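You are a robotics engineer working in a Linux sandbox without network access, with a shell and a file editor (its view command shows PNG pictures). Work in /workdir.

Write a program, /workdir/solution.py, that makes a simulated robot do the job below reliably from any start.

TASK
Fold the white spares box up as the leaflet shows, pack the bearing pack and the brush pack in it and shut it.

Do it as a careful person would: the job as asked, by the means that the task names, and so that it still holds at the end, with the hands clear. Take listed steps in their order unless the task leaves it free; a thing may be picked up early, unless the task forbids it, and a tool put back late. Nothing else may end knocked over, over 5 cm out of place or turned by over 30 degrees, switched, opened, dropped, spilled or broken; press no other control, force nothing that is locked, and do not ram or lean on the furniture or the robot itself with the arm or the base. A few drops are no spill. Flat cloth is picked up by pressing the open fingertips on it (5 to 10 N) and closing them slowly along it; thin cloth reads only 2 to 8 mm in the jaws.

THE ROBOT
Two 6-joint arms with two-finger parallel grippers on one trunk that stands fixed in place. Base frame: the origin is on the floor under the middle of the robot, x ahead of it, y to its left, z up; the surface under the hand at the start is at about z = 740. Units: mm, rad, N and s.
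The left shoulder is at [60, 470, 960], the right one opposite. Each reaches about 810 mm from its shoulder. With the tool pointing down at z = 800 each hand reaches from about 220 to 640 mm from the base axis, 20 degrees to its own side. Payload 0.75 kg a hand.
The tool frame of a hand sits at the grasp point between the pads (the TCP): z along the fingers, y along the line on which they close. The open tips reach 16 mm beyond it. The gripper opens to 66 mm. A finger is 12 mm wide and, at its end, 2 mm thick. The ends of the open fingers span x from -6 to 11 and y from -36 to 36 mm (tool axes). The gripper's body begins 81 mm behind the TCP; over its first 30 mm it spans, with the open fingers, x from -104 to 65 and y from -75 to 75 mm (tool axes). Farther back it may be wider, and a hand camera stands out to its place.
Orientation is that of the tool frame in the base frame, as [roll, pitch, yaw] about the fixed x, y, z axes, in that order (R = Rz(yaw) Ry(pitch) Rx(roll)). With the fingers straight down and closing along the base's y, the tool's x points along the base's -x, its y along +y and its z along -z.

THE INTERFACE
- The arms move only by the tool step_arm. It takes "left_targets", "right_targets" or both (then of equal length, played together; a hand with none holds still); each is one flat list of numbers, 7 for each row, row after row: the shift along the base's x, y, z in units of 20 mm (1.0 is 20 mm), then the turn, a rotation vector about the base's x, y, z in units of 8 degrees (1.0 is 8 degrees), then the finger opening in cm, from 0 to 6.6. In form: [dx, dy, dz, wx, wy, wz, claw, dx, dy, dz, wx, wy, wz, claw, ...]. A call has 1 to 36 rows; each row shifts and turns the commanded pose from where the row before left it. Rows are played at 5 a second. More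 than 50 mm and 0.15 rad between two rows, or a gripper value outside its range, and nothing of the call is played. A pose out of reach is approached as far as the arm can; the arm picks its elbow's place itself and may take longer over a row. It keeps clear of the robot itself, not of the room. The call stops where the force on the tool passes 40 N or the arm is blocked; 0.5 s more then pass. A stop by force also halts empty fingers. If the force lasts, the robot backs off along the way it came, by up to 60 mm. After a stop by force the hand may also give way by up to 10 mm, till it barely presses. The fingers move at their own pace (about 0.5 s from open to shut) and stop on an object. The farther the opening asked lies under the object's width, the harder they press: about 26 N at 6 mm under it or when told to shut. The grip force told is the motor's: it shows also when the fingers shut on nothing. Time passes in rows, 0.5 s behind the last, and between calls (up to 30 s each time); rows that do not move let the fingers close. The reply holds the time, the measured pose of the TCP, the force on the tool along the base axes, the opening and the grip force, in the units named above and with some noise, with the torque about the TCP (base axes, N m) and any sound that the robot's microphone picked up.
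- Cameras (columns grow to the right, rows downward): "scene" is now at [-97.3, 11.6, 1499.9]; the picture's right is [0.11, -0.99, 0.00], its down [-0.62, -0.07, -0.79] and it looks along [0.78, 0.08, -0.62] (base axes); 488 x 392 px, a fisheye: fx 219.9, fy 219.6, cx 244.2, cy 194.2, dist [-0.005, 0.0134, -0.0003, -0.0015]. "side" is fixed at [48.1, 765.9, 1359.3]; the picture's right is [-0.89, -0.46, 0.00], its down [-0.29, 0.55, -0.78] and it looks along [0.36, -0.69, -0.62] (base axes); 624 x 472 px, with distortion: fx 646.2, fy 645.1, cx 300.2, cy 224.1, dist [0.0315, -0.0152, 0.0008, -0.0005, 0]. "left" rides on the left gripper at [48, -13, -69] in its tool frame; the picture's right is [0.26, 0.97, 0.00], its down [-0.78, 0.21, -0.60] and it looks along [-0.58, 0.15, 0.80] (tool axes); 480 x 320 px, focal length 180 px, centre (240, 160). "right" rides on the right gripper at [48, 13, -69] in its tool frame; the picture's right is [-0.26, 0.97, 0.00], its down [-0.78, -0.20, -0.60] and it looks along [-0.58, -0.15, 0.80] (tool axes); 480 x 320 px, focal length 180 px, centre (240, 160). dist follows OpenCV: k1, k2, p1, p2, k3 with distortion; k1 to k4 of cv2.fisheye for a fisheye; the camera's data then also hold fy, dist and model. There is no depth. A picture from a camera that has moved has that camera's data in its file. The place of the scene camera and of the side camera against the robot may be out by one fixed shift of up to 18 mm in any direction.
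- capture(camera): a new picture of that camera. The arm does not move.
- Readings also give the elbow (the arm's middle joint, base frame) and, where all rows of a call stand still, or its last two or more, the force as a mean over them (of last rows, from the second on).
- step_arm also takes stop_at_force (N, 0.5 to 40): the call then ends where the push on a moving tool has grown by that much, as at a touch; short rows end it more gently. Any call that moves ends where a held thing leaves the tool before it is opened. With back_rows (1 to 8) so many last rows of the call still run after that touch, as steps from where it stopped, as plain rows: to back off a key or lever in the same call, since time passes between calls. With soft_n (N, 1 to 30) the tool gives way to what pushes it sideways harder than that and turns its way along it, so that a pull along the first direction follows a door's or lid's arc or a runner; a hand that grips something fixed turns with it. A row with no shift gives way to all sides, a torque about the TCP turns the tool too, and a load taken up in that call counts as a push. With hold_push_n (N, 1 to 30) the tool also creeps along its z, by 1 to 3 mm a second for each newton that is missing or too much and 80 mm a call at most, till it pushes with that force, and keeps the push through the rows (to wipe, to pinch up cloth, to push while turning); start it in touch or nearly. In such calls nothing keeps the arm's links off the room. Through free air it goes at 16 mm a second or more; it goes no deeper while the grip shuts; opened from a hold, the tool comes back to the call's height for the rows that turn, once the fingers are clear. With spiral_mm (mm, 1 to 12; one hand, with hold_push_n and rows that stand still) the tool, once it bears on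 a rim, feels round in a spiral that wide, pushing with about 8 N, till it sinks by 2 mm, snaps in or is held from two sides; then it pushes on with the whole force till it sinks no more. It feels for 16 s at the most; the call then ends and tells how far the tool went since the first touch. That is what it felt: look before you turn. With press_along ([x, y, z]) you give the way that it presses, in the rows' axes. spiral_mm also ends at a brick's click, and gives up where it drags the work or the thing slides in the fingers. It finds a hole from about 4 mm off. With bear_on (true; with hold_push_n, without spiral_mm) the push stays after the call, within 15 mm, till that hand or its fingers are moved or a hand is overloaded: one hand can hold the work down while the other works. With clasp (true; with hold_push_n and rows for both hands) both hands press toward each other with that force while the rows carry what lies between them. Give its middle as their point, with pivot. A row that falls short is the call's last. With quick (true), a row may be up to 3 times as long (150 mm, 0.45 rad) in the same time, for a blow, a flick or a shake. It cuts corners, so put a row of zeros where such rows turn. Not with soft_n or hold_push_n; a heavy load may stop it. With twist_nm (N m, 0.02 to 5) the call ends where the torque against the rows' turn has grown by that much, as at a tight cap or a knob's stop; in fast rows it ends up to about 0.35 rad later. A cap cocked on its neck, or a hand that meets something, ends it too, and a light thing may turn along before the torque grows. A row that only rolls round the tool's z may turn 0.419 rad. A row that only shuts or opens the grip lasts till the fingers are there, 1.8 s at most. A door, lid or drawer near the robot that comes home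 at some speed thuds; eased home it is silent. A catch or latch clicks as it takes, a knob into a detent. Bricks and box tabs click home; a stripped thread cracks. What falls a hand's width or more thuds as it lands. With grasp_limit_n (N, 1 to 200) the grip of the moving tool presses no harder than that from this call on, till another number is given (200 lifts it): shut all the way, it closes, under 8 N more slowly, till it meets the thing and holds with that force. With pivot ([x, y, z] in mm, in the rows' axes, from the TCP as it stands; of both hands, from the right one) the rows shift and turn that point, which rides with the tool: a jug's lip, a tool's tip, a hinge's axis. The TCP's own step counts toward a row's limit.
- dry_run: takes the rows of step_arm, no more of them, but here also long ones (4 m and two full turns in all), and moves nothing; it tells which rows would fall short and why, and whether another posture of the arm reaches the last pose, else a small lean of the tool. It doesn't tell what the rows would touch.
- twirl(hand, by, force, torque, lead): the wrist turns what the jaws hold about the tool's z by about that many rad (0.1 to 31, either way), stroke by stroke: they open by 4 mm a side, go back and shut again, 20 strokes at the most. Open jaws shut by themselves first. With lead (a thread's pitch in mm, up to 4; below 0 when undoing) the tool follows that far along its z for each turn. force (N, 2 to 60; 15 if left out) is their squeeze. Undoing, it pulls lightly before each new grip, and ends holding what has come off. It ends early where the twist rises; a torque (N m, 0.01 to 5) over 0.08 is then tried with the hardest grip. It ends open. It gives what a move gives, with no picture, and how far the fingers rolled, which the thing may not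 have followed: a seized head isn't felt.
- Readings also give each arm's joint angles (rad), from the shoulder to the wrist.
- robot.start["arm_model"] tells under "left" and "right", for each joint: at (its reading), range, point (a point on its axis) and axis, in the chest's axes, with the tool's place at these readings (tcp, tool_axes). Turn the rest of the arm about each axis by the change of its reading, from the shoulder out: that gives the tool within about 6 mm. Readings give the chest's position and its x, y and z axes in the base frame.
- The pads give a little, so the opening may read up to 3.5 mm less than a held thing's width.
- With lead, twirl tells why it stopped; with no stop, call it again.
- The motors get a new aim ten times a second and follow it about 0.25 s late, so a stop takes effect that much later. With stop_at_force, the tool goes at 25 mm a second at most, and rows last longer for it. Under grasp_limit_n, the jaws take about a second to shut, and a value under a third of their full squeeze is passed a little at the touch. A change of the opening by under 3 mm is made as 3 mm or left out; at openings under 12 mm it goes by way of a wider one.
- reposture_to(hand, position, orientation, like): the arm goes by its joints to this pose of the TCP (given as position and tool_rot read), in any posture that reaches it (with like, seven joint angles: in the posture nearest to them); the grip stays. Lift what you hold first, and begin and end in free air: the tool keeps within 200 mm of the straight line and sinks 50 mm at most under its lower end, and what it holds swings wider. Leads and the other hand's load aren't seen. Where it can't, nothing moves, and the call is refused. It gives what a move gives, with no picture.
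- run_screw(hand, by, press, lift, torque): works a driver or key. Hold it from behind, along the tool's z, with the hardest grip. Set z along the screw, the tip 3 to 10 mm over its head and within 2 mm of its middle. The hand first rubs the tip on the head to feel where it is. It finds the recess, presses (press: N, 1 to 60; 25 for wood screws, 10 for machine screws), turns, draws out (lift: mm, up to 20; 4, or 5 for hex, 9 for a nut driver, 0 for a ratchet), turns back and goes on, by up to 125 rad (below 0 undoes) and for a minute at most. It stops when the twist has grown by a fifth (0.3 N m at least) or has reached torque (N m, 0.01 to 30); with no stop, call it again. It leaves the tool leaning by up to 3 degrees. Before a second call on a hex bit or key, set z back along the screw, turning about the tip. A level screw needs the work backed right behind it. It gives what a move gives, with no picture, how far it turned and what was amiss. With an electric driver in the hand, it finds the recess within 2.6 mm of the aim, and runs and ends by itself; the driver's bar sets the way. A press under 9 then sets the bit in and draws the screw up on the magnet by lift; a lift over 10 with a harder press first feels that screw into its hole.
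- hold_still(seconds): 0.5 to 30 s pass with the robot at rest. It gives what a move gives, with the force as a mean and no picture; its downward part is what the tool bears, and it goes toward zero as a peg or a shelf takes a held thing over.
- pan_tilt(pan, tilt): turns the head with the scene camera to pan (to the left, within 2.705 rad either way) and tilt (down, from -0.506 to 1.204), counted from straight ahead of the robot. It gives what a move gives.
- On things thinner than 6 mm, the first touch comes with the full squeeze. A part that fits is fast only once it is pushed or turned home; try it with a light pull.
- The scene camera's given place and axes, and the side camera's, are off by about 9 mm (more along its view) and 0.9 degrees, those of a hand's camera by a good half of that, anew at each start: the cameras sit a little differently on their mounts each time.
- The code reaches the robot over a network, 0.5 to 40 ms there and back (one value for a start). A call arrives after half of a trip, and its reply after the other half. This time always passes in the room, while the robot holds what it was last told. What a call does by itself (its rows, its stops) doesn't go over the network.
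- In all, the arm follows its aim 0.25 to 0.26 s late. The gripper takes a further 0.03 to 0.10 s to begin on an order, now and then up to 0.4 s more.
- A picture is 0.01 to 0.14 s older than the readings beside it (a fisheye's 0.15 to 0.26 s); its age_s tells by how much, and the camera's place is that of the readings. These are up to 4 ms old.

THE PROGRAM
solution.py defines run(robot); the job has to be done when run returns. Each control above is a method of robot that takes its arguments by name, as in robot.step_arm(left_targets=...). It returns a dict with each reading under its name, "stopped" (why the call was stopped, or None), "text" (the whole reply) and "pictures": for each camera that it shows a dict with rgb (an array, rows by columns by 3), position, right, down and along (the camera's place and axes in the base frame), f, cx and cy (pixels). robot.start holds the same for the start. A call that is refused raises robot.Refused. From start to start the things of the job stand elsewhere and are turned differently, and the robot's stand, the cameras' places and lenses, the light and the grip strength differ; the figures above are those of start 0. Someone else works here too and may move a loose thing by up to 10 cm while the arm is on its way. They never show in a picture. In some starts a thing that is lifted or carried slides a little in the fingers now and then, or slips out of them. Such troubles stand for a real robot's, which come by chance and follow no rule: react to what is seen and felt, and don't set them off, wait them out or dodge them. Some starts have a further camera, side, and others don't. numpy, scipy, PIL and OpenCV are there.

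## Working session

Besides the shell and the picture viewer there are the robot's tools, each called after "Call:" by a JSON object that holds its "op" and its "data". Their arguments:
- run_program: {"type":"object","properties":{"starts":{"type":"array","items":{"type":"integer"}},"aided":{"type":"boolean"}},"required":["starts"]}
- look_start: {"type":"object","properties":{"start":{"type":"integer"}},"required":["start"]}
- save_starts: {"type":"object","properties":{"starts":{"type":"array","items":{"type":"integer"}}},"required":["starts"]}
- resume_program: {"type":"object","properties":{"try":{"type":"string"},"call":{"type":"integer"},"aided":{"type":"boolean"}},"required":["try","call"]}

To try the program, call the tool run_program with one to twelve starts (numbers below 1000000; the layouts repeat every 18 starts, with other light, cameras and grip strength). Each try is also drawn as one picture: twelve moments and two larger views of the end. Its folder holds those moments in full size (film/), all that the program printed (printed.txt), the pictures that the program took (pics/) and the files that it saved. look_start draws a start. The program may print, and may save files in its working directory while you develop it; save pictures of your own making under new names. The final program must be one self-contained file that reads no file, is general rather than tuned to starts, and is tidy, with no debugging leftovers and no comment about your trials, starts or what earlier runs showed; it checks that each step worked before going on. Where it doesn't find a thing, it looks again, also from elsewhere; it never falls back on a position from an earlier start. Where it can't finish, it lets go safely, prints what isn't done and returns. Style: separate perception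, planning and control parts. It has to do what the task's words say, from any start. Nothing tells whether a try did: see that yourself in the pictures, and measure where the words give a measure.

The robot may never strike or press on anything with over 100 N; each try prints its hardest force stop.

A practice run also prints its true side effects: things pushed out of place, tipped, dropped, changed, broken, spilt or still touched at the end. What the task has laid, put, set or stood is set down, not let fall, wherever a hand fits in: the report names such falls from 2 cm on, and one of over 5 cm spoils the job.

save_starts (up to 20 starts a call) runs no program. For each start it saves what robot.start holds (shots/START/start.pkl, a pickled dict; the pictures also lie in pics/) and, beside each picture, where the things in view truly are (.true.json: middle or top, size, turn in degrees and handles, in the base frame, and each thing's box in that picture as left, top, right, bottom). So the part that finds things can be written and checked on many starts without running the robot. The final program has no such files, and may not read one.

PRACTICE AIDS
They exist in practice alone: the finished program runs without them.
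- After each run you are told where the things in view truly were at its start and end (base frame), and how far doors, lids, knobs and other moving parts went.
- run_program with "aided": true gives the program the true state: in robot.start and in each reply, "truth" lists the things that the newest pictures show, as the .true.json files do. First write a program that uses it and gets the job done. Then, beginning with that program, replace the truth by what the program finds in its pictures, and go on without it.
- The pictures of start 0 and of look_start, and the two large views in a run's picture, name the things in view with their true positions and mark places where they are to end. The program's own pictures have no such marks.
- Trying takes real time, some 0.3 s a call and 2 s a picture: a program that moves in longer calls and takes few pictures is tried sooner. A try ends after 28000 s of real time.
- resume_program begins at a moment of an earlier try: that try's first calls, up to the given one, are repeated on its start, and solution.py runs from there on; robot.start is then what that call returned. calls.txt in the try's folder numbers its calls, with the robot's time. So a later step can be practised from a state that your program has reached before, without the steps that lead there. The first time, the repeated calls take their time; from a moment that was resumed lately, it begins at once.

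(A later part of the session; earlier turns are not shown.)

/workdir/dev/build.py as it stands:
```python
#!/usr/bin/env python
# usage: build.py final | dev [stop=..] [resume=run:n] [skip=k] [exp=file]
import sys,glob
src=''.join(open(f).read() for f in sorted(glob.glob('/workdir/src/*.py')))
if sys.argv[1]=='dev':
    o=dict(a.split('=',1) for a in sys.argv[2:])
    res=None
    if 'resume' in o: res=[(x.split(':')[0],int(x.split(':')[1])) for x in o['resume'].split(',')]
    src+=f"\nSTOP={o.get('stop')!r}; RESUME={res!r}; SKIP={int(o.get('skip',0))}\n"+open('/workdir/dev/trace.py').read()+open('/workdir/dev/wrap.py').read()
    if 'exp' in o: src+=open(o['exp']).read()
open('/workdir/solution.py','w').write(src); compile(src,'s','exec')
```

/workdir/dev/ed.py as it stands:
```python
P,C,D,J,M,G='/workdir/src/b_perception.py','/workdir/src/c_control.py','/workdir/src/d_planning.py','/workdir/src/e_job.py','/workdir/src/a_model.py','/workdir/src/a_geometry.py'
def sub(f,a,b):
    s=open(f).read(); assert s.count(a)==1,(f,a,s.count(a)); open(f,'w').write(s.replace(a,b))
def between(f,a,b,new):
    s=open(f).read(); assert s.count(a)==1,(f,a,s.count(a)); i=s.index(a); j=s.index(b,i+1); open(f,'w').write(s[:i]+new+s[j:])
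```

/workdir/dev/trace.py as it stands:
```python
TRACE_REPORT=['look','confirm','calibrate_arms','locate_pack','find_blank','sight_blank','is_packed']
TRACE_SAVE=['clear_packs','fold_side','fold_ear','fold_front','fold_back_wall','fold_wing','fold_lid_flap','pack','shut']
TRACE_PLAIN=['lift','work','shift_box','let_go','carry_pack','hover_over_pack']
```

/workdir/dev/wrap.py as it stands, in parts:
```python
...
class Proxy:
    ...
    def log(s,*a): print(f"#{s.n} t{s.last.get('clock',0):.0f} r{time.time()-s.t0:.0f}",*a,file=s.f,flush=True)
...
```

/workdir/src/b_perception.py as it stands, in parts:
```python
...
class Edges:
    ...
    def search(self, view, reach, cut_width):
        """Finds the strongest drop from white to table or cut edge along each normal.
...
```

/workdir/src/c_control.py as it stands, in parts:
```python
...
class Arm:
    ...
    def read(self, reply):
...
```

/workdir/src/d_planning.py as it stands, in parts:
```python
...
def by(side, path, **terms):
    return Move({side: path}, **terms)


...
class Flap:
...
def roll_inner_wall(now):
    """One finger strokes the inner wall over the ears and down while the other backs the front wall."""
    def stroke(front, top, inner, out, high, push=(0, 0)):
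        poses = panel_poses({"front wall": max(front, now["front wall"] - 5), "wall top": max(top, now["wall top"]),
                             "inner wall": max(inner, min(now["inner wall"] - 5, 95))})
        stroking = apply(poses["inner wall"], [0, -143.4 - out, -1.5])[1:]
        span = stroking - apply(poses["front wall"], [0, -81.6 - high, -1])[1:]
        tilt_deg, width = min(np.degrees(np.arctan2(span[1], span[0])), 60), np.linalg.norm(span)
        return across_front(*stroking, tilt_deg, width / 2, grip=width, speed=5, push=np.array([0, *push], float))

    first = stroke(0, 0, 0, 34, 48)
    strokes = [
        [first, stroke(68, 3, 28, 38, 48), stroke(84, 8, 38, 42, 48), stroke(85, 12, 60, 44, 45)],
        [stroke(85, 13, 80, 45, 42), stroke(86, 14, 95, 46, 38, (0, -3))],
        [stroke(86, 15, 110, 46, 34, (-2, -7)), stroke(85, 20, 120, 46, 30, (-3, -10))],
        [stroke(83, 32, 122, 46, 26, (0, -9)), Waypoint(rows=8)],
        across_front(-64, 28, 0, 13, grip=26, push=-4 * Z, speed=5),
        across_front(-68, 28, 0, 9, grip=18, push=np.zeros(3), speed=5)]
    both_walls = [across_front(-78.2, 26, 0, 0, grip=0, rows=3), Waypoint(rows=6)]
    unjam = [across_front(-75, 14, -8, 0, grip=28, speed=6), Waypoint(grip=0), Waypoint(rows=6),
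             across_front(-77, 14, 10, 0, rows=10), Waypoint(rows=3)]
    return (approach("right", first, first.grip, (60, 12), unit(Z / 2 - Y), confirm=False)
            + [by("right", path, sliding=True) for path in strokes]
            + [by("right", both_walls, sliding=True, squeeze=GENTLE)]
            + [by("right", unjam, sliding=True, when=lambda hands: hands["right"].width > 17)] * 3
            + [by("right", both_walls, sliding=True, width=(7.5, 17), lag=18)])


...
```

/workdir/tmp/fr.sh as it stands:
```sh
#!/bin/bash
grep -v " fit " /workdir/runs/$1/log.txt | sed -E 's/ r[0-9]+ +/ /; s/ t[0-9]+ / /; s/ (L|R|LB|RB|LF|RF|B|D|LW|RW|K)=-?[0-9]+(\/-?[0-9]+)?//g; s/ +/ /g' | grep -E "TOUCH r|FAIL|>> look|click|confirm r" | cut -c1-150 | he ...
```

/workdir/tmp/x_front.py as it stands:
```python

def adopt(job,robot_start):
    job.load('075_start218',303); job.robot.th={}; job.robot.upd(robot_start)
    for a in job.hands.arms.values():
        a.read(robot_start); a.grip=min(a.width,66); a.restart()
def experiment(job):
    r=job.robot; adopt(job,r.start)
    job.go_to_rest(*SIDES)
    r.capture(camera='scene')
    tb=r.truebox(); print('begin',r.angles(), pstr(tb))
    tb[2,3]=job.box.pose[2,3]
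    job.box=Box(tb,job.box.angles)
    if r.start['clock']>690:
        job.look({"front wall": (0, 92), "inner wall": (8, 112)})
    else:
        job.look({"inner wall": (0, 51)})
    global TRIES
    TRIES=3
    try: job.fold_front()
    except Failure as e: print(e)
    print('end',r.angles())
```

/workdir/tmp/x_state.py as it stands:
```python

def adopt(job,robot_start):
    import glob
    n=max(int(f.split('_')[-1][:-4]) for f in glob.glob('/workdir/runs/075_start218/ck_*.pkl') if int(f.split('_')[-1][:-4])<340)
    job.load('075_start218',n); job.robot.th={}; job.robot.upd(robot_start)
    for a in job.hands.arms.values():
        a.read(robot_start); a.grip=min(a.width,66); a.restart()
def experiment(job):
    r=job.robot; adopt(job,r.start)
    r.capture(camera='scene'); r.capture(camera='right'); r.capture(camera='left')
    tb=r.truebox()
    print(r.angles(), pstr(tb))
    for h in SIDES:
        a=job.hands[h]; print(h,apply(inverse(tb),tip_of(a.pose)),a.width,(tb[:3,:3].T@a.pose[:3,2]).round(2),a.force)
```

```bash
cd /workdir && bash tmp/fr.sh 077_start218 45
```

```text
#311 >> look cpu39.2 (391.1,6.8,738.7,1.2) err [-2.3 -3.2 -1.3 -0.3] F=37/29 T=0/62 I=55/0
#321 TOUCH r tip[ 45.5 -64.1 79.5] lag[ 3.5 3. 15. ] F[-5. -4. 4.] w55.8 | I=1 T=83 F=76 
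#322 TOUCH r tip[ 45.8 -55.9 66.8] lag[ 3.8 7. 20.3] F[-7. -5. 18.] w50.7 | I=-8 T=92 F=80 
#323 TOUCH r tip[ 45.6 -59.5 58.1] lag[ 3.6 8.9 26.3] F[-9. -3. 26.] w36.4 | I=-5 T=100 F=82 
#324 TOUCH r tip[ 45.5 -60.8 56.1] lag[ 3.5 11.7 30. ] F[-6. -4. 32.] w29.9 | T=98 F=84 
#325 TOUCH r tip[ 45.7 -64.9 57.5] lag[ 3.7 12.1 29.5] F[-1. 4. 16.] w26.5 | T=98 F=81 
#326 TOUCH r tip[ 45.7 -68.1 57.2] lag[ 3.7 8.9 29.2] F[-1. 2. 16.] w19.0 | I=1 T=98 F=81 
#327 TOUCH r tip[ 45.9 -69.1 56.5] lag[ 3.9 9.1 30.5] F[ 0. 2. 14.] w0.0 | I=2 T=94 F=90 
#328 TOUCH r tip[ 46. -69.2 56.6] lag[ 4. 9. 30.6] F[-1. 2. 13.] w0.0 | I=2 T=94 F=90 
#328 FAIL in work : the right hand met something
#330 TOUCH r tip[ 46.1 -69.3 56.6] lag[ 4.1 8.9 30.6] F[-0. 2. 12.] w0.0 | I=2 T=94 F=90 
#341 >> look cpu39.0 (398.2,6.0,738.7,2.1) err [-3.2 -3.6 -1.3 -0.4] F=53/51 T=0/62 I=92/2
#349 >> look cpu26.6 (397.6,6.3,738.7,1.9) err [-3.8 -3.3 -1.3 -0.6] F=53/51 T=0/62 I=96/2
#358 TOUCH r tip[ 43.8 -64.5 55. ] lag[1.8 0.3 2.2] F[-4. -5. 2.] w48.6 | I=12 T=76 F=88 
#359 TOUCH r tip[ 43.9 -64.3 45. ] lag[ 1.9 -1.4 -1.6] F[-5. -4. 2.] w48.6 | I=19 T=84 F=87 
#360 TOUCH r tip[ 40.6 -74.4 18.6] lag[ -1.4 -6. -13.1] F[-5. -4. 4.] w37.7 | I=56 T=97 F=89 
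#361 TOUCH r tip[ 38.7 -73.3 15.4] lag[ -3.3 -0.7 -10.7] F[-3. -4. 3.] w29.6 | I=62 T=97 F=89 
#362 TOUCH r tip[ 37.7 -73.2 20.3] lag[-4.3 3.8 -7.7] F[ 6. 10. -3.] w27.2 | I=60 T=96 F=89 
#363 TOUCH r tip[ 38.2 -73.6 22.6] lag[-3.8 3.4 -5.4] F[ 5. 9. -0.] w21.8 | I=64 T=96 F=89 
#364 TOUCH r tip[ 37.9 -73.6 23.2] lag[-4.1 4.6 -2.8] F[ 4. 10. -0.] w21.8 | I=64 T=96 F=89 
#365 TOUCH r tip[ 42.8 -72.2 19.7] lag[0.8 4.8 5.7] F[ 6. 7. -1.] w21.4 | I=65 T=96 F=89 
#366 TOUCH r tip[ 41.9 -73.4 19.1] lag[-0.1 3.6 5.1] F[-0. 2. -3.] w21.4 | I=65 T=96 F=89 
#367 TOUCH r tip[ 42.9 -72.8 18.7] lag[0.9 4.2 4.7] F[ 4. 7. -0.] w21.8 | I=64 T=96 F=89 
#368 TOUCH r tip[ 40.6 -74.7 26.1] lag[-1.4 3.5 0.1] F[-6. -5. -1.] w21.4 | I=65 T=96 F=89 
#368 FAIL in work : the right hand doesn't hold what it should
#373 TOUCH r tip[ 41.6 -75.5 26.4] lag[-0.4 2.7 0.4] F[-2. -1. 1.] w65.6 | I=46 T=85 F=87 
#377 >> look cpu6.8 (396.0,-2.9,738.7,0.5) err [-3.4 -4.3 -1.3 -0.6] F=53/51 T=0/62 I=101/37
#383 >> look cpu19.8 (395.3,-2.1,738.7,0.4) err [-4.1 -3.5 -1.3 -0.6] F=53/51 T=0/62 I=101/37
#392 TOUCH r tip[ 42.3 -67.5 52.9] lag[ 0.3 -2.5 1.5] F[-5. -7. 2.] w47.9 | I=37 T=65 F=82 
#393 TOUCH r tip[ 41.4 -64.4 45.2] lag[-0.6 -1.5 -1.3] F[ 6. 5. -1.] w51.0 | I=42 T=65 F=83 
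#394 TOUCH r tip[ 37.9 -76.2 16.1] lag[ -4.1 -7.8 -15.6] F[-5. -4. 3.] w37.4 | I=60 T=96 F=89 
#395 TOUCH r tip[ 36.8 -74.4 14.6] lag[ -5.2 -1.8 -11.5] F[-5. -3. 3.] w29.6 | I=64 T=96 F=89 
#396 TOUCH r tip[ 36.2 -74.8 22.5] lag[-5.8 2.2 -5.5] F[ 5. 9. -2.] w26.9 | I=61 T=96 F=89 
#397 TOUCH r tip[ 36. -75.2 23.2] lag[-6. 1.8 -4.8] F[0. 4. 0.] w21.4 | I=64 T=96 F=89 
#398 TOUCH r tip[ 36.2 -75.1 23.7] lag[-5.8 3.1 -2.3] F[ 4. 7. -0.] w21.4 | I=64 T=96 F=89 
#399 TOUCH r tip[ 40.8 -72.9 18.8] lag[-1.2 4.1 4.8] F[5. 8. 0.] w21.8 | I=65 T=96 F=89 
#400 TOUCH r tip[ 41.8 -72.9 18.7] lag[-0.2 4.1 4.7] F[ 2. 4. -3.] w21.8 | I=66 T=95 F=89 
#401 TOUCH r tip[ 42. -74. 19.6] lag[-0. 3. 5.6] F[5. 5. 0.] w21.1 | I=67 T=94 F=89 
#402 TOUCH r tip[ 39.8 -75.5 27.2] lag[-2.2 2.7 1.2] F[-4. -3. -1.] w20.7 | I=67 T=94 F=89 
#402 FAIL in work : the right hand doesn't hold what it should
#407 TOUCH r tip[ 40.8 -76.4 27.2] lag[-1.2 1.8 1.2] F[-1. -0. 2.] w66.0 | I=48 T=84 F=87 
#411 >> look cpu6.4 (394.9,-12.8,738.7,-0.8) err [-3.5 -4.2 -1.3 -0.5] F=53/52 T=0/62 I=104/39
#417 >> look cpu19.0 (394.5,-12.1,738.7,-0.9) err [-3.9 -3.5 -1.3 -0.6] F=53/52 T=0/62 I=102/39
#417 FAIL in fold_front : the front wall doesn't lock: the right hand doesn't hold what it should
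```

```bash
cd /workdir && cat > tmp/fstat.py <<'E'
import sys,re,glob,numpy as np
def ang(l,n):
    m=re.search(r' '+n+r'=(-?\d+)',l.split('|')[-1]); return int(m.group(1)) if m else 0
def lag(l): return np.array(re.search(r' r tip\[[^\]]*\] lag\[([^\]]*)\]',l).group(1).split(),float)
for run in sys.argv[1:]:
  for d in sorted(glob.glob(f'/workdir/runs/{run}_*')):
    try: L=open(d+'/log.txt').read().split('CHECKPOINT fold_front')[1].split('CHECKPOINT fold_back')[0].split('\n')
    except Exception: continue
    i0=next((i for i,l in enumerate(L) if 'confirm right' in l and re.search(r' r tip\[[^\]]* -1[89]\d',''.join(L[max(i-4,0):i]))),None)
    if i0 is None: continue
    T=[l for l in L[i0:] if re.search(r'TOUCH +r tip',l)]
    if len(T)<4: continue
    looks=sum('>> look' in l for l in L[i0:])
    print(d.split('/')[-1][:3],d[-3:],'raise F',ang(T[0],'F'),'I',ang(T[0],'I'),'lag',lag(T[0]).round().astype(int),'then F',ang(T[1],'F'),'| s1 FTI',ang(T[2],'F'),ang(T[2],'T'),ang(T[2],'I'),'lag %.0f %.0f'%(np.linalg.norm(lag(T[2])),np.linalg.norm(lag(T[3]))),'looks',looks)
E
python tmp/fstat.py 070 071 073 075
```

```text
070 181 raise F 72 I 27 lag [ 2 -7  0] then F 40 | s1 FTI 90 8 44 lag 5 3 looks 1
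070 182 raise F 77 I 28 lag [ 4 -4  0] then F 42 | s1 FTI 90 8 45 lag 6 2 looks 1
070 183 raise F 79 I 27 lag [ 1 -3 -1] then F 44 | s1 FTI 90 8 44 lag 5 2 looks 1
070 184 raise F 83 I 27 lag [ 8  2 15] then F 46 | s1 FTI 90 8 40 lag 7 5 looks 1
070 185 raise F 80 I 26 lag [ 2 -3  2] then F 44 | s1 FTI 90 10 44 lag 3 2 looks 1
070 186 raise F 82 I 28 lag [ 9  0 16] then F 46 | s1 FTI 90 7 44 lag 3 2 looks 1
070 187 raise F 74 I 27 lag [ 4 -6  0] then F 41 | s1 FTI 90 8 44 lag 5 2 looks 1
070 188 raise F 72 I 28 lag [ 3 -5 -2] then F 40 | s1 FTI 87 8 46 lag 7 4 looks 5
070 189 raise F 80 I 27 lag [ 9  0 14] then F 44 | s1 FTI 90 7 42 lag 7 4 looks 1
070 190 raise F 78 I 26 lag [ 4 -4  1] then F 43 | s1 FTI 90 10 44 lag 4 1 looks 1
070 191 raise F 77 I 28 lag [ 4 -2 -2] then F 42 | s1 FTI 90 9 44 lag 7 4 looks 1
071 167 raise F 79 I 26 lag [ 4 -2  0] then F 44 | s1 FTI 90 10 44 lag 4 4 looks 1
071 180 raise F 81 I 23 lag [ 3 -3  2] then F 45 | s1 FTI 90 12 44 lag 5 6 looks 1
071 192 raise F 77 I 26 lag [ 3 -4  1] then F 42 | s1 FTI 90 9 44 lag 5 2 looks 1
071 193 raise F 80 I 27 lag [ 3 -2  0] then F 44 | s1 FTI 89 9 49 lag 4 3 looks 1
071 194 raise F 78 I 26 lag [ 3 -5  0] then F 44 | s1 FTI 90 10 45 lag 4 2 looks 3
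071 195 raise F 80 I 28 lag [ 3 -2  0] then F 44 | s1 FTI 90 8 44 lag 5 3 looks 1
071 196 raise F 81 I 28 lag [ 7  0 16] then F 45 | s1 FTI 90 7 42 lag 6 2 looks 1
071 197 raise F 76 I 26 lag [ 2 -6  1] then F 42 | s1 FTI 90 10 46 lag 4 2 looks 1
071 198 raise F 74 I 24 lag [ 4 -4  1] then F 40 | s1 FTI 90 12 42 lag 6 6 looks 1
071 199 raise F 76 I 26 lag [ 3 -4  1] then F 42 | s1 FTI 90 8 42 lag 4 2 looks 1
071 200 raise F 76 I 28 lag [10 -2 14] then F 42 | s1 FTI 89 7 42 lag 7 4 looks 1
071 201 raise F 81 I 27 lag [ 8  1 14] then F 45 | s1 FTI 89 9 42 lag 5 3 looks 1
073 203 raise F 78 I 25 lag [ 4 -5  1] then F 43 | s1 FTI 90 11 45 lag 4 4 looks 1
073 204 raise F 86 I 27 lag [ 7  1 16] then F 47 | s1 FTI 90 10 46 lag 2 3 looks 3
073 209 raise F 79 I 28 lag [ 9 -1 14] then F 44 | s1 FTI 90 8 42 lag 4 3 looks 1
073 213 raise F 82 I 26 lag [ 3 -2  3] then F 45 | s1 FTI 90 10 45 lag 3 2 looks 3
075 218 raise F 80 I 30 lag [11  0 15] then F 44 | s1 FTI 90 6 46 lag 6 1 looks 1
```

```bash
cd /workdir && python dev/build.py dev exp=tmp/x_state.py
```

```text
(no output)
```

Call:
{"op": "resume_program", "data": {"try": "074_start218", "call": 345, "aided": true}}

```text
start 218: the program ran to its end; ended at 648 s after 3 calls; force stops 0; side effects: spares box inner is still touched; spares box left side is still touched; picture: runs/078_start218/film.png
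truly, at the start (base frame, mm): white spares box middle [396.0, 147.0, 741.0], turned 33.0 degrees; bearing pack middle [292.0, -163.0, 748.0], turned -12.0 degrees; white spares box inside top [395.0, 148.0, 743.0], turned 33.0 degrees; brush pack middle [473.0, -205.0, 748.0], turned 43.0 degrees; white spares box left side middle [304.0, 88.0, 741.0], turned to -0.0 degrees (shut 90.0, open 0.0); white spares box left back ear middle [246.0, 178.0, 741.0], turned to 0.0 degrees (shut 90.0, open 0.0); white spares box back wall middle [336.0, 239.0, 741.0], turned to -0.0 degrees (shut 90.0, open 0.0); white spares box left front ear middle [363.0, -3.0, 741.0], turned to -0.0 degrees (shut 90.0, open 0.0); white spares box front wall middle [455.0, 55.0, 741.0], turned to -0.0 degrees (shut 90.0, open 0.0); white spares box left lid wing middle [195.0, 275.0, 741.0], turned to 0.0 degrees (shut 90.0, open 0.0); white spares box lid middle [279.0, 326.0, 741.0], turned to -0.0 degrees (shut 90.0, open 0.0); white spares box right side middle [487.0, 207.0, 741.0], turned to -0.0 degrees (shut 90.0, open 0.0); white spares box right back ear middle [428.0, 297.0, 741.0], turned to 0.0 degrees (shut 90.0, open 0.0); white spares box wall top middle [472.0, 30.0, 741.0], turned to -0.0 degrees (shut 90.0, open 0.0); white spares box inner wall middle [489.0, 4.0, 741.0], turned to -0.0 degrees (shut 90.0, open 0.0); white spares box right front ear middle [546.0, 116.0, 741.0], turned to -0.0 degrees (shut 90.0, open 0.0)
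truly, at the end (base frame, mm): white spares box middle [397.0, 15.0, 741.0], turned 5.0 degrees; bearing pack middle [325.0, -371.0, 748.0], turned 0.0 degrees; white spares box inside top [397.0, 17.0, 743.0], turned 5.0 degrees; brush pack middle [464.0, -369.0, 748.0], turned 0.0 degrees; white spares box left side middle [316.0, 8.0, 769.0], turned to 90.4 degrees (shut 90.0, open 0.0); white spares box inner wall middle [405.0, -66.0, 801.0], turned to 60.4 degrees (shut 90.0, open 0.0); white spares box left back ear middle [339.0, 89.0, 769.0], turned to 88.9 degrees (shut 90.0, open 0.0); white spares box right front ear middle [459.0, -59.0, 771.0], turned to 87.7 degrees (shut 90.0, open 0.0); white spares box wall top middle [407.0, -93.0, 792.0], turned to 47.4 degrees (shut 90.0, open 0.0); white spares box front wall middle [406.0, -80.0, 765.0], turned to 59.0 degrees (shut 90.0, open 0.0); white spares box right side middle [481.0, 23.0, 769.0], turned to 85.5 degrees (shut 90.0, open 0.0); white spares box left front ear middle [353.0, -68.0, 769.0], turned to 88.7 degrees (shut 90.0, open 0.0); white spares box back wall middle [388.0, 124.0, 741.0], turned to 0.1 degrees (shut 90.0, open 0.0); white spares box right back ear middle [445.0, 98.0, 771.0], turned to 90.7 degrees (shut 90.0, open 0.0); white spares box left lid wing middle [280.0, 222.0, 742.0], turned to 0.1 degrees (shut 90.0, open 0.0); white spares box lid middle [378.0, 228.0, 742.0], turned to -0.1 degrees (shut 90.0, open 0.0)
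truly, parts that move: white spares box left side turns from 90 (shut) to 0 (open) degrees: -0 at the start, -0 to 145.8 on the way, 90.4 at the end; white spares box left back ear turns from 90 (shut) to 0 (open) degrees: 0 at the start, -26.3 to 150 on the way, 88.9 at the end; white spares box back wall turns from 90 (shut) to 0 (open) degrees: -0 at the start, -1.1 to 1.2 on the way, 0.1 at the end; white spares box left front ear turns from 90 (shut) to 0 (open) degrees: -0 at the start, -26.3 to 150.1 on the way, 88.7 at the end; white spares box front wall turns from 90 (shut) to 0 (open) degrees: -0 at the start, -0.2 to 59 on the way, 59 at the end; white spares box left lid wing turns from 90 (shut) to 0 (open) degrees: 0 at the start, 0 to 0.1 on the way, 0.1 at the end; white spares box lid turns from 90 (shut) to 0 (open) degrees: -0 at the start, -0.4 to 0.3 on the way, -0.1 at the end; white spares box right side turns from 90 (shut) to 0 (open) degrees: -0 at the start, -0 to 144.1 on the way, 85.5 at the end
L=90 I=60 LB=89 RF=88 T=47 F=59 R=86 LF=89 RB=91 (397.4,15.4,740.0,5.3)
left [-85.2  22.4  26.5] 2.0 [-0.  -0.4 -0.9] [-1.3  2.1 20.2]
right [ 40.8 -76.8  76. ] 66.0 [ 0.1  0.6 -0.8] [-2.1 -9.2 11.2]
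```

```bash
cd /workdir && cp -r src old/src_v3c && python - <<'E'
import sys; sys.path.insert(0,'/workdir/dev')
from ed import *
sub(D,'''    first = stroke(0, 0, 0, 34, 48)
    strokes = [
        [first, stroke(68, 3, 28, 38, 48), stroke(84, 8, 38, 42, 48), stroke(85, 12, 60, 44, 45)],
''','''    first = stroke(0, 0, 0, 34, 48)
    upright = [first, stroke(68, 3, 28, 38, 48), stroke(84, 8, 38, 42, 48), stroke(85, 12, 60, 44, 45)]
    strokes = [
''')
sub(D,'''            + [by("right", path, sliding=True) for path in strokes]
''','''            + [by("right", upright, sliding=True, lag=11)] + [by("right", path, sliding=True) for path in strokes]
''')
E
sed -i "s/    job.go_to_rest(\*SIDES)/    job.let_go()/; s/if r.start\['clock'\]>690:/if r.start['clock']>640:/" tmp/x_front.py && python dev/build.py dev exp=tmp/x_front.py
```

```text
(no output)
```

Call:
{"op": "resume_program", "data": {"try": "074_start218", "call": 351, "aided": true}}

```text
start 218: the program ran to its end; ended at 1097 s after 147 calls; force stops 0; side effects: none; picture: runs/079_start218/film.png
truly, at the start (base frame, mm): white spares box middle [396.0, 147.0, 741.0], turned 33.0 degrees; bearing pack middle [292.0, -163.0, 748.0], turned -12.0 degrees; white spares box inside top [395.0, 148.0, 743.0], turned 33.0 degrees; brush pack middle [473.0, -205.0, 748.0], turned 43.0 degrees; white spares box left side middle [304.0, 88.0, 741.0], turned to -0.0 degrees (shut 90.0, open 0.0); white spares box left back ear middle [246.0, 178.0, 741.0], turned to 0.0 degrees (shut 90.0, open 0.0); white spares box back wall middle [336.0, 239.0, 741.0], turned to -0.0 degrees (shut 90.0, open 0.0); white spares box left front ear middle [363.0, -3.0, 741.0], turned to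 -0.0 degrees (shut 90.0, open 0.0); white spares box front wall middle [455.0, 55.0, 741.0], turned to -0.0 degrees (shut 90.0, open 0.0); white spares box left lid wing middle [195.0, 275.0, 741.0], turned to 0.0 degrees (shut 90.0, open 0.0); white spares box lid middle [279.0, 326.0, 741.0], turned to -0.0 degrees (shut 90.0, open 0.0); white spares box right side middle [487.0, 207.0, 741.0], turned to -0.0 degrees (shut 90.0, open 0.0); white spares box right back ear middle [428.0, 297.0, 741.0], turned to 0.0 degrees (shut 90.0, open 0.0); white spares box wall top middle [472.0, 30.0, 741.0], turned to -0.0 degrees (shut 90.0, open 0.0); white spares box inner wall middle [489.0, 4.0, 741.0], turned to -0.0 degrees (shut 90.0, open 0.0); white spares box right front ear middle [546.0, 116.0, 741.0], turned to -0.0 degrees (shut 90.0, open 0.0)
truly, at the end (base frame, mm): white spares box middle [406.0, 21.0, 742.0], turned 1.0 degrees; bearing pack middle [325.0, -371.0, 748.0], turned 0.0 degrees; white spares box inside top [406.0, 23.0, 743.0], turned 1.0 degrees; brush pack middle [464.0, -369.0, 748.0], turned 0.0 degrees; white spares box wall top middle [407.0, -58.0, 796.0], turned to 95.0 degrees (shut 90.0, open 0.0); white spares box left front ear middle [354.0, -58.0, 769.0], turned to 89.6 degrees (shut 90.0, open 0.0); white spares box left side middle [324.0, 20.0, 769.0], turned to 89.8 degrees (shut 90.0, open 0.0); white spares box front wall middle [407.0, -61.0, 769.0], turned to 89.5 degrees (shut 90.0, open 0.0); white spares box inner wall middle [407.0, -54.0, 769.0], turned to 85.4 degrees (shut 90.0, open 0.0); white spares box right front ear middle [459.0, -57.0, 769.0], turned to 89.6 degrees (shut 90.0, open 0.0); white spares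 box left back ear middle [353.0, 99.0, 769.0], turned to 88.5 degrees (shut 90.0, open 0.0); white spares box right side middle [487.0, 22.0, 769.0], turned to 89.8 degrees (shut 90.0, open 0.0); white spares box right back ear middle [457.0, 99.0, 769.0], turned to 90.2 degrees (shut 90.0, open 0.0); white spares box lid flap middle [403.0, 333.0, 742.0], turned to 0.0 degrees (shut 90.0, open 0.0); white spares box back wall middle [405.0, 130.0, 741.0], turned to 0.0 degrees (shut 90.0, open 0.0); white spares box left lid wing middle [306.0, 237.0, 742.0], turned to 0.6 degrees (shut 90.0, open 0.0)
truly, parts that move: white spares box left side turns from 90 (shut) to 0 (open) degrees: -0 at the start, -0 to 91.4 on the way, 89.8 at the end; white spares box left back ear turns from 90 (shut) to 0 (open) degrees: 0 at the start, 0 to 88.9 on the way, 88.5 at the end; white spares box back wall turns from 90 (shut) to 0 (open) degrees: -0 at the start, -1.6 to 1.3 on the way, 0 at the end; white spares box left front ear turns from 90 (shut) to 0 (open) degrees: -0 at the start, -0 to 99 on the way, 89.6 at the end; white spares box front wall turns from 90 (shut) to 0 (open) degrees: -0 at the start, -0 to 90.7 on the way, 89.5 at the end; white spares box left lid wing turns from 90 (shut) to 0 (open) degrees: 0 at the start, 0 to 0.6 on the way, 0.6 at the end; white spares box lid turns from 90 (shut) to 0 (open) degrees: -0 at the start, -0.5 to 0.1 on the way, -0 at the end; white spares box right side turns from 90 (shut) to 0 (open) degrees: -0 at the start, -0 to 89.8 on the way, 89.8 at the end
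begin L=87 I=27 T=29 LB=89 RF=87 F=36 LF=89 R=85 RB=90 (394.0,44.0,740.0,4.9)
end L=90 I=85 T=95 LB=88 RF=90 F=90 LF=90 R=90 RB=90 LW=1
```

```bash
cd /workdir && bash tmp/fr.sh 079_start218 36
```

```text
#305 TOUCH r tip[ 38.7 -93.9 80.7] lag[0.1 0.5 0.4] F[-1. -1. 1.] w66.0 | I=27 T=29 F=38 
#316 >> look cpu31.4 (391.4,40.9,738.7,4.4) err [-2.6 -3.1 -1.3 -0.5] F=40/36 T=0/29 I=52/27
#331 >> look cpu0.2 (387.8,11.5,738.7,0.1) err [-3.4 -3.3 -1.3 -0.6] F=40/36 T=0/29 I=52/27
#341 TOUCH r tip[ 47.4 -66.1 75.6] lag[ 5.4 1. 11.1] F[-2. -3. 3.] w55.4 | I=32 T=29 F=84 
#341 FAIL in work : the right hand met something
#343 TOUCH r tip[ 47.8 -64.3 79.1] lag[ 5.8 2.8 14.6] F[ 0. -2. 1.] w66.0 | I=32 T=29 F=81 
#350 >> look cpu9.9 (394.6,12.3,738.7,0.8) err [-3.2 -3.4 -1.3 -0.4] F=47/43 T=0/29 I=57/32
#356 >> look cpu15.9 (394.7,13.3,738.7,0.8) err [-3.1 -2.3 -1.3 -0.4] F=46/43 T=0/29 I=57/32
#365 TOUCH r tip[ 43.2 -65.8 75.1] lag[ 1.2 1.3 10.6] F[-4. -4. 5.] w56.1 | I=32 T=29 F=82 
#366 TOUCH r tip[ 43.5 -58.1 63.7] lag[ 1.5 4.8 17.1] F[-7. -6. 16.] w49.0 | I=42 T=39 F=88 
#367 TOUCH r tip[ 43.3 -62.5 56.6] lag[ 1.3 5.9 24.9] F[-10. -8. 27.] w36.0 | I=50 T=48 F=88 
#368 TOUCH r tip[ 43.6 -63.5 54.9] lag[ 1.6 9. 28.8] F[-10. -10. 29.] w29.6 | I=54 T=50 F=90 
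#369 TOUCH r tip[ 43.7 -67.3 56.3] lag[ 1.7 9.7 28.3] F[ 2. 4. 16.] w26.9 | I=55 T=49 F=88 
#370 TOUCH r tip[ 43.9 -68.4 56.2] lag[ 1.9 8.6 28.2] F[-1. 4. 15.] w19.7 | I=58 T=51 F=90 
#371 TOUCH r tip[ 44.5 -68.5 56.4] lag[ 2.5 9.7 30.4] F[-1. 1. 12.] w19.4 | I=58 T=50 F=90 
#372 TOUCH r tip[ 47.8 -66.7 57.9] lag[ 5.8 10.3 43.9] F[-5. -4. 24.] w17.3 | I=50 T=48 F=91 
#373 TOUCH r tip[ 48.4 -66.6 58. ] lag[ 6.4 10.4 44. ] F[-5. -3. 22.] w17.7 | I=50 T=48 F=91 
#374 TOUCH r tip[ 48.9 -66.8 58.1] lag[ 6.9 10.2 44.1] F[-3. -2. 22.] w16.7 | I=51 T=48 F=90 
#375 TOUCH r tip[ 48.8 -70.4 56.1] lag[ 6.8 7.8 30.1] F[-4. -5. 19.] w16.0 | I=59 T=57 F=87 
#375 FAIL in work : the right hand met something
#377 TOUCH r tip[ 42.8 -76.1 33.4] lag[0.8 2.1 7.4] F[-4. -4. 3.] w66.0 | I=64 T=70 F=87 
#388 >> look cpu30.4 (400.4,13.7,738.7,1.1) err [-3.2 -2.7 -1.3 -0.7] F=52/52 T=0/35 I=97/33
#396 >> look cpu21.1 (400.2,14.2,738.7,1.1) err [-3.4 -2.2 -1.3 -0.6] F=52/52 T=0/35 I=100/33
#405 TOUCH r tip[ 43.7 -64.7 53.4] lag[1.7 0.2 1.9] F[-6. -6. 2.] w47.9 | I=44 T=50 F=90 
#406 TOUCH r tip[ 43.5 -64.2 44.6] lag[ 1.5 -1.4 -1.9] F[6. 5. 1.] w51.0 | I=49 T=56 F=89 
#407 TOUCH r tip[ 39.8 -75. 18.2] lag[ -2.2 -6.6 -13.5] F[-5. -4. 4.] w36.7 | I=70 T=86 F=88 
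#408 TOUCH r tip[ 38.1 -73.6 14.8] lag[ -3.9 -1. -11.3] F[-6. -4. 3.] w28.6 | I=74 T=88 F=89 
#409 TOUCH r tip[ 35.8 -73.7 20.5] lag[-6.2 3.3 -7.5] F[ 6. 10. -3.] w25.8 | I=73 T=87 F=89 
#410 TOUCH r tip[ 35.7 -74.7 21. ] lag[-6.3 2.3 -7. ] F[-1. 2. -0.] w20.1 | I=78 T=87 F=89 
#411 TOUCH r tip[ 36.4 -74.4 21.3] lag[-5.6 3.8 -4.7] F[5. 8. 0.] w19.7 | I=79 T=86 F=89 
#412 TOUCH r tip[ 42.6 -73.2 17. ] lag[0.6 3.8 3. ] F[ 5. 8. -2.] w18.0 | I=87 T=80 F=89 
#413 TOUCH r tip[ 42.6 -74. 16.3] lag[0.6 3. 2.3] F[ 6. 6. -2.] w16.7 | I=93 T=76 F=89 
#414 TOUCH r tip[ 40.6 -75.6 24. ] lag[-1.4 2.6 -2. ] F[-5. -4. -2.] w15.6 | I=95 T=76 F=89 
#420 TOUCH r tip[ 41.8 -75.5 25.3] lag[-0.2 2.7 -0.7] F[-4. -3. 0.] w15.0 | I=97 T=74 F=89 
#425 TOUCH r tip[ 44.5 -81.5 20.4] lag[ 2.5 -3.3 -5.6] F[-2. -3. -4.] w10.2 | I=108 T=70 F=90 
#426 TOUCH r tip[ 44.8 -81.1 18.7] lag[ 2.8 -2.9 -7.3] F[ 6. 3. -2.] w10.2 | I=108 T=70 F=90 
```

```bash
cd /workdir && cp -r src old/src_v3d && python - <<'E'
import sys; sys.path.insert(0,'/workdir/dev')
from ed import *
sub(D,'''    first = stroke(0, 0, 0, 34, 48)
    upright = [first, stroke(68, 3, 28, 38, 48), stroke(84, 8, 38, 42, 48), stroke(85, 12, 60, 44, 45)]
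''','''    high = 48 if now["inner wall"] < 45 else 40      # a top that is bent already would catch the finger
    first = stroke(0, 0, 0, 34, high)
    upright = [first, stroke(68, 3, 28, 38, high), stroke(84, 8, 38, 42, high), stroke(85, 12, 60, 44, min(high, 45))]
''')
E
python dev/build.py dev exp=tmp/x_front.py
```

```text
(no output)
```

Call:
{"op": "resume_program", "data": {"try": "074_start218", "call": 351, "aided": true}}

```text
start 218: the program ran to its end; ended at 828 s after 79 calls; force stops 0; side effects: none; picture: runs/080_start218/film.png
truly, at the start (base frame, mm): white spares box middle [396.0, 147.0, 741.0], turned 33.0 degrees; bearing pack middle [292.0, -163.0, 748.0], turned -12.0 degrees; white spares box inside top [395.0, 148.0, 743.0], turned 33.0 degrees; brush pack middle [473.0, -205.0, 748.0], turned 43.0 degrees; white spares box left side middle [304.0, 88.0, 741.0], turned to -0.0 degrees (shut 90.0, open 0.0); white spares box left back ear middle [246.0, 178.0, 741.0], turned to 0.0 degrees (shut 90.0, open 0.0); white spares box back wall middle [336.0, 239.0, 741.0], turned to -0.0 degrees (shut 90.0, open 0.0); white spares box left front ear middle [363.0, -3.0, 741.0], turned to -0.0 degrees (shut 90.0, open 0.0); white spares box front wall middle [455.0, 55.0, 741.0], turned to -0.0 degrees (shut 90.0, open 0.0); white spares box left lid wing middle [195.0, 275.0, 741.0], turned to 0.0 degrees (shut 90.0, open 0.0); white spares box lid middle [279.0, 326.0, 741.0], turned to -0.0 degrees (shut 90.0, open 0.0); white spares box right side middle [487.0, 207.0, 741.0], turned to -0.0 degrees (shut 90.0, open 0.0); white spares box right back ear middle [428.0, 297.0, 741.0], turned to 0.0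 degrees (shut 90.0, open 0.0); white spares box wall top middle [472.0, 30.0, 741.0], turned to -0.0 degrees (shut 90.0, open 0.0); white spares box inner wall middle [489.0, 4.0, 741.0], turned to -0.0 degrees (shut 90.0, open 0.0); white spares box right front ear middle [546.0, 116.0, 741.0], turned to -0.0 degrees (shut 90.0, open 0.0)
truly, at the end (base frame, mm): white spares box middle [402.0, 11.0, 741.0], turned 2.0 degrees; bearing pack middle [325.0, -371.0, 748.0], turned 0.0 degrees; white spares box inside top [402.0, 13.0, 743.0], turned 2.0 degrees; brush pack middle [464.0, -369.0, 748.0], turned 0.0 degrees; white spares box wall top middle [404.0, -67.0, 796.0], turned to 91.4 degrees (shut 90.0, open 0.0); white spares box left front ear middle [352.0, -69.0, 769.0], turned to 89.6 degrees (shut 90.0, open 0.0); white spares box left side middle [320.0, 9.0, 769.0], turned to 89.6 degrees (shut 90.0, open 0.0); white spares box inner wall middle [404.0, -63.0, 769.0], turned to 87.8 degrees (shut 90.0, open 0.0); white spares box front wall middle [404.0, -71.0, 769.0], turned to 89.5 degrees (shut 90.0, open 0.0); white spares box left back ear middle [347.0, 89.0, 769.0], turned to 88.5 degrees (shut 90.0, open 0.0); white spares box right front ear middle [457.0, -66.0, 769.0], turned to 89.6 degrees (shut 90.0, open 0.0); white spares box right side middle [484.0, 14.0, 769.0], turned to 89.5 degrees (shut 90.0, open 0.0); white spares box right back ear middle [452.0, 91.0, 769.0], turned to 90.2 degrees (shut 90.0, open 0.0); white spares box lid flap middle [392.0, 324.0, 742.0], turned to 0.1 degrees (shut 90.0, open 0.0); white spares box back wall middle [399.0, 120.0, 742.0], turned to 0.0 degrees (shut 90.0, open 0.0); white spares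 box left lid wing middle [297.0, 225.0, 742.0], turned to 0.6 degrees (shut 90.0, open 0.0)
truly, parts that move: white spares box left side turns from 90 (shut) to 0 (open) degrees: -0 at the start, -0 to 91.6 on the way, 89.6 at the end; white spares box left back ear turns from 90 (shut) to 0 (open) degrees: 0 at the start, 0 to 88.9 on the way, 88.5 at the end; white spares box back wall turns from 90 (shut) to 0 (open) degrees: -0 at the start, -1.9 to 1 on the way, 0 at the end; white spares box left front ear turns from 90 (shut) to 0 (open) degrees: -0 at the start, -0 to 90 on the way, 89.6 at the end; white spares box front wall turns from 90 (shut) to 0 (open) degrees: -0 at the start, -0 to 90.5 on the way, 89.5 at the end; white spares box left lid wing turns from 90 (shut) to 0 (open) degrees: 0 at the start, 0 to 0.6 on the way, 0.6 at the end; white spares box lid turns from 90 (shut) to 0 (open) degrees: -0 at the start, -0.8 to 0.1 on the way, -0 at the end; white spares box right side turns from 90 (shut) to 0 (open) degrees: -0 at the start, -0 to 89.5 on the way, 89.5 at the end
begin L=87 I=27 T=29 LB=89 RF=87 F=36 LF=89 R=85 RB=90 (394.0,44.0,740.0,4.9)
end L=90 I=88 T=91 LB=88 RF=90 F=90 LF=90 R=90 RB=90 LW=1
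```

```bash
cd /workdir && bash tmp/fr.sh 080_start218 30
```

```text
#305 TOUCH r tip[ 38.7 -93.9 80.7] lag[0.1 0.5 0.4] F[-1. -1. 1.] w66.0 | I=27 T=29 F=38 
#316 >> look cpu30.6 (391.1,41.0,738.7,4.5) err [-2.9 -3. -1.3 -0.5] F=40/36 T=0/29 I=52/27
#331 >> look cpu0.2 (387.6,9.8,738.7,-0.2) err [-2.8 -3.8 -1.3 -0.5] F=38/36 T=0/29 I=54/27
#341 TOUCH r tip[ 43.9 -68.5 62.9] lag[ 1.9 -1.6 0.9] F[-1. -1. -3.] w59.8 | I=39 T=37 F=76 
#342 TOUCH r tip[ 44. -64.2 46.3] lag[ 2. -1.3 -0.3] F[-4. -6. 4.] w49.0 | I=57 T=54 F=81 
#343 TOUCH r tip[ 39.4 -75.5 18. ] lag[ -2.6 -7.1 -13.8] F[-4. -4. 4.] w37.4 | I=103 T=57 F=88 
#344 TOUCH r tip[ 37.6 -74.7 15.3] lag[ -4.4 -2.1 -10.8] F[-4. -5. 3.] w29.6 | I=108 T=56 F=89 
#345 TOUCH r tip[ 36.5 -75.7 19.6] lag[-5.5 1.3 -8.4] F[ 5. 9. -3.] w26.9 | I=113 T=53 F=89 
#346 TOUCH r tip[ 37. -75.3 23. ] lag[-5. 1.7 -5. ] F[-2. 2. -4.] w18.4 | I=117 T=53 F=90 
#347 TOUCH r tip[ 38.9 -76. 25.1] lag[-3.1 2.2 -0.9] F[ 5. 7. -1.] w9.9 | I=121 T=56 F=90 
#348 TOUCH r tip[ 38.9 -76.2 25.4] lag[-3.1 2. -0.6] F[4. 6. 0.] w9.5 | I=121 T=57 F=90 
#354 TOUCH r tip[ 41.8 -78.3 27.2] lag[-0.2 -0.1 1.2] F[ 4. 5. -3.] w9.5 | I=120 T=58 F=90 
#359 TOUCH r tip[ 44.7 -81.4 26.6] lag[ 2.7 -3.2 0.6] F[ 1. -2. -7.] w8.5 | I=118 T=61 F=90 
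#360 TOUCH r tip[ 44.8 -81.6 26.7] lag[ 2.8 -3.4 0.7] F[ 0. -2. -8.] w8.5 | I=118 T=61 F=90 
#361 TOUCH r tip[ 43.6 -80.3 27. ] lag[ 1.6 -2.1 1. ] F[-0. -1. -2.] w12.2 | I=106 T=70 F=90 
#364 TOUCH r tip[ 43.3 -79. 28.8] lag[ 1.3 -0.8 2.8] F[-2. -2. 0.] w8.8 | I=109 T=71 F=90 
#369 TOUCH r tip[ 46.2 -81.5 29.8] lag[ 4.2 -3.3 3.8] F[ 3. -1. -1.] w8.5 | I=103 T=77 F=90 
#370 !! heard: click, click
#370 TOUCH r tip[ 46.8 -81.4 29.1] lag[ 4.8 -3.2 3.1] F[6. 2. 0.] w9.2 | I=100 T=80 F=90 
#372 TOUCH r tip[ 43.4 -79.2 29.5] lag[ 1.4 -1. 3.5] F[ 1. 3. -1.] w30.3 | I=98 T=82 F=90 
#379 TOUCH r tip[ 44.6 -76.8 32.7] lag[2.6 1.4 6.7] F[ 2. 2. -0.] w66.0 | I=88 T=91 F=90 
#382 >> look cpu0.2 (398.8,6.6,738.7,1.2) err [-2.8 -4.8 -1.3 -0.6] F=90/90 T=87/91 I=92/88
```

```bash
cd /workdir && grep "CHECKPOINT fold_front" runs/073_start204/log.txt; grep -E "^#35[3-9] " runs/073_start204/log.txt | cut -c1-90 | head; n=$(grep "CHECKPOINT fold_front" runs/073_start204/log.txt | awk '{print $NF}'); sed "s/075_start218',303/073_start204',$n/; s/>640/>0/" tmp/x_front.py > tmp/x_front2.py; python dev/build.py dev exp=tmp/x_front2.py
```

```text
#282 t513 r426 CHECKPOINT fold_front  call 282
#353 t638 r577      free  r tip[ 42.  -79.  109.7] lag[-0.  -0.8 -4.3] F[-0. -1. -4.] w65.
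#354 t640 r578      free  r tip[ -64.6 -105.8  214.5] lag[-0.1 -0.3 -1.8] F[ 3.  4. -0.] w
#355 t640 r579       fit 115 79
#355 t640 r583       fit 163 8
#355 t640 r588       fit 164 8
#356 t652 r593      free  r tip[ -78.2 -426.   243.7] lag[-0.6  0.7  0.4] F[4. 2. 1.] w65.
#358 t662 r598      free  l tip[-15.1   8.9 234.4] lag[ 1.  -1.  -0.1] F[-4.  6. -2.] w63.
#359 t662 r599       fit 142 142
#359 t662 r608       fit 232 16
#359 t662 r618       fit 226 23
```

Call:
{"op": "resume_program", "data": {"try": "073_start204", "call": 354, "aided": true}}

```text
start 204: the program ran to its end; ended at 768 s after 51 calls; force stops 0; side effects: none; picture: runs/081_start204/film.png
truly, at the start (base frame, mm): white spares box middle [321.0, 182.0, 741.0], turned 12.0 degrees; bearing pack middle [273.0, -161.0, 748.0], turned 5.0 degrees; white spares box inside top [321.0, 183.0, 743.0], turned 12.0 degrees; brush pack middle [328.0, -88.0, 748.0], turned 12.0 degrees; white spares box right side middle [428.0, 205.0, 741.0], turned to -0.0 degrees (shut 90.0, open 0.0); white spares box right back ear middle [405.0, 310.0, 741.0], turned to 0.0 degrees (shut 90.0, open 0.0); leaflet middle [687.0, 264.0, 873.0], turned -73.0 degrees; white spares box back wall middle [298.0, 288.0, 741.0], turned to -0.0 degrees (shut 90.0, open 0.0); white spares box right front ear middle [450.0, 99.0, 741.0], turned to -0.0 degrees (shut 90.0, open 0.0); white spares box right lid wing middle [371.0, 414.0, 741.0], turned to 0.0 degrees (shut 90.0, open 0.0); white spares box front wall middle [344.0, 75.0, 741.0], turned to -0.0 degrees (shut 90.0, open 0.0); white spares box lid middle [276.0, 390.0, 741.0], turned to -0.0 degrees (shut 90.0, open 0.0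); white spares box inner wall middle [357.0, 15.0, 741.0], turned to -0.0 degrees (shut 90.0, open 0.0); white spares box wall top middle [351.0, 45.0, 741.0], turned to -0.0 degrees (shut 90.0, open 0.0); white spares box left side middle [214.0, 158.0, 741.0], turned to -0.0 degrees (shut 90.0, open 0.0); white spares box left back ear middle [192.0, 264.0, 741.0], turned to 0.0 degrees (shut 90.0, open 0.0)
truly, at the end (base frame, mm): white spares box middle [402.0, 23.0, 741.0], turned -3.0 degrees; bearing pack middle [313.0, -373.0, 748.0], turned -1.0 degrees; white spares box inside top [402.0, 24.0, 743.0], turned -3.0 degrees; brush pack middle [449.0, -373.0, 748.0], turned -1.0 degrees; white spares box wall top middle [398.0, -56.0, 797.0], turned to 89.2 degrees (shut 90.0, open 0.0); white spares box left front ear middle [346.0, -53.0, 769.0], turned to 89.6 degrees (shut 90.0, open 0.0); white spares box left side middle [321.0, 27.0, 769.0], turned to 90.8 degrees (shut 90.0, open 0.0); white spares box inner wall middle [398.0, -52.0, 769.0], turned to 90.1 degrees (shut 90.0, open 0.0); white spares box front wall middle [398.0, -59.0, 769.0], turned to 89.5 degrees (shut 90.0, open 0.0); white spares box right front ear middle [450.0, -59.0, 769.0], turned to 89.6 degrees (shut 90.0, open 0.0); white spares box left back ear middle [355.0, 104.0, 769.0], turned to 89.1 degrees (shut 90.0, open 0.0); white spares box right side middle [484.0, 18.0, 769.0], turned to 89.2 degrees (shut 90.0, open 0.0); white spares box right back ear middle [459.0, 98.0, 769.0], turned to 89.3 degrees (shut 90.0, open 0.0); white spares box back wall middle [408.0, 132.0, 742.0], turned to 0.0 degrees (shut 90.0, open 0.0); white spares box lid flap middle [419.0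, 335.0, 742.0], turned to 0.1 degrees (shut 90.0, open 0.0); white spares box left lid wing middle [316.0, 244.0, 742.0], turned to 0.6 degrees (shut 90.0, open 0.0)
truly, parts that move: white spares box right side turns from 90 (shut) to 0 (open) degrees: -0 at the start, -0 to 140.4 on the way, 89.2 at the end; white spares box right back ear turns from 90 (shut) to 0 (open) degrees: 0 at the start, -11.8 to 151.7 on the way, 89.3 at the end; white spares box back wall turns from 90 (shut) to 0 (open) degrees: -0 at the start, -2.1 to 1 on the way, 0 at the end; white spares box right front ear turns from 90 (shut) to 0 (open) degrees: -0 at the start, -11.8 to 150.1 on the way, 89.6 at the end; white spares box right lid wing turns from 90 (shut) to 0 (open) degrees: 0 at the start, 0 to 0.1 on the way, 0.1 at the end; white spares box front wall turns from 90 (shut) to 0 (open) degrees: -0 at the start, -0.2 to 90.5 on the way, 89.5 at the end; white spares box lid turns from 90 (shut) to 0 (open) degrees: -0 at the start, -0.9 to 0.4 on the way, -0 at the end; white spares box inner wall turns from 90 (shut) to 0 (open) degrees: -0 at the start, -0 to 125.1 on the way, 90.1 at the end
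begin I=73 T=40 LF=88 F=52 L=86 RF=87 LB=89 R=84 RB=89 (395.3,22.4,740.0,-3.2)
end I=90 T=89 LF=90 F=90 L=91 RF=90 LB=89 R=89 RB=89 LW=1
```

```bash
cd /workdir && bash tmp/fr.sh 081_start204 24
```

```text
#285 TOUCH r tip[ -60.2 -102.5 214.2] lag[-1.5 -1.4 -0.3] F[ 4. 4. -1.] w65.8 | I=73 T=40 F=52 
#294 >> look cpu38.5 (401.1,25.0,740.7,-3.3) err [ 5.7 2.6 0.7 -0.1] F=53/52 T=0/40 I=112/73
#304 TOUCH r tip[ 44.9 -66.1 48.7] lag[ 2.9 -1.3 -0.2] F[-4. -7. 1.] w48.3 | I=70 T=38 F=81 
#305 TOUCH r tip[ 44.3 -65.6 46.8] lag[ 2.3 -2.7 0.3] F[6. 4. 0.] w48.3 | I=70 T=38 F=82 
#306 TOUCH r tip[ 41. -76.1 17. ] lag[ -1. -7.7 -14.8] F[-6. -5. 2.] w36.9 | I=104 T=54 F=88 
#307 TOUCH r tip[ 38.7 -75.4 13.7] lag[ -3.3 -2.8 -12.4] F[-6. -7. 2.] w28.3 | I=108 T=55 F=89 
#308 TOUCH r tip[ 36.6 -76.2 21.2] lag[-5.4 0.8 -6.8] F[ 7. 9. -3.] w25.6 | I=109 T=55 F=89 
#309 TOUCH r tip[ 38. -75. 26.2] lag[-4. 2. -1.8] F[ 3. 6. -3.] w20.2 | I=109 T=54 F=89 
#310 TOUCH r tip[ 40.3 -77.4 26.6] lag[-1.7 0.8 0.6] F[3. 6. 0.] w8.7 | I=120 T=60 F=90 
#311 TOUCH r tip[ 40.4 -77.5 26.8] lag[-1.6 0.7 0.8] F[ 4. 6. -0.] w8.7 | I=119 T=60 F=90 
#317 TOUCH r tip[ 42.3 -77.9 28.7] lag[0.3 0.3 2.7] F[3. 5. 0.] w8.7 | I=119 T=60 F=90 
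#321 !! heard: click, click
#323 TOUCH r tip[ 44.6 -80.9 27.9] lag[ 2.6 -2.7 1.9] F[ 1. 1. -0.] w29.7 | I=98 T=82 F=90 
#330 TOUCH r tip[ 44.1 -80.9 28.8] lag[ 2.1 -2.7 2.8] F[ 2. 0. -1.] w65.7 | I=90 T=89 F=90 
#333 >> look cpu0.2 (408.4,29.0,740.7,-2.4) err [6.2 6.4 0.7 0.8] F=90/90 T=87/89 I=92/90
```

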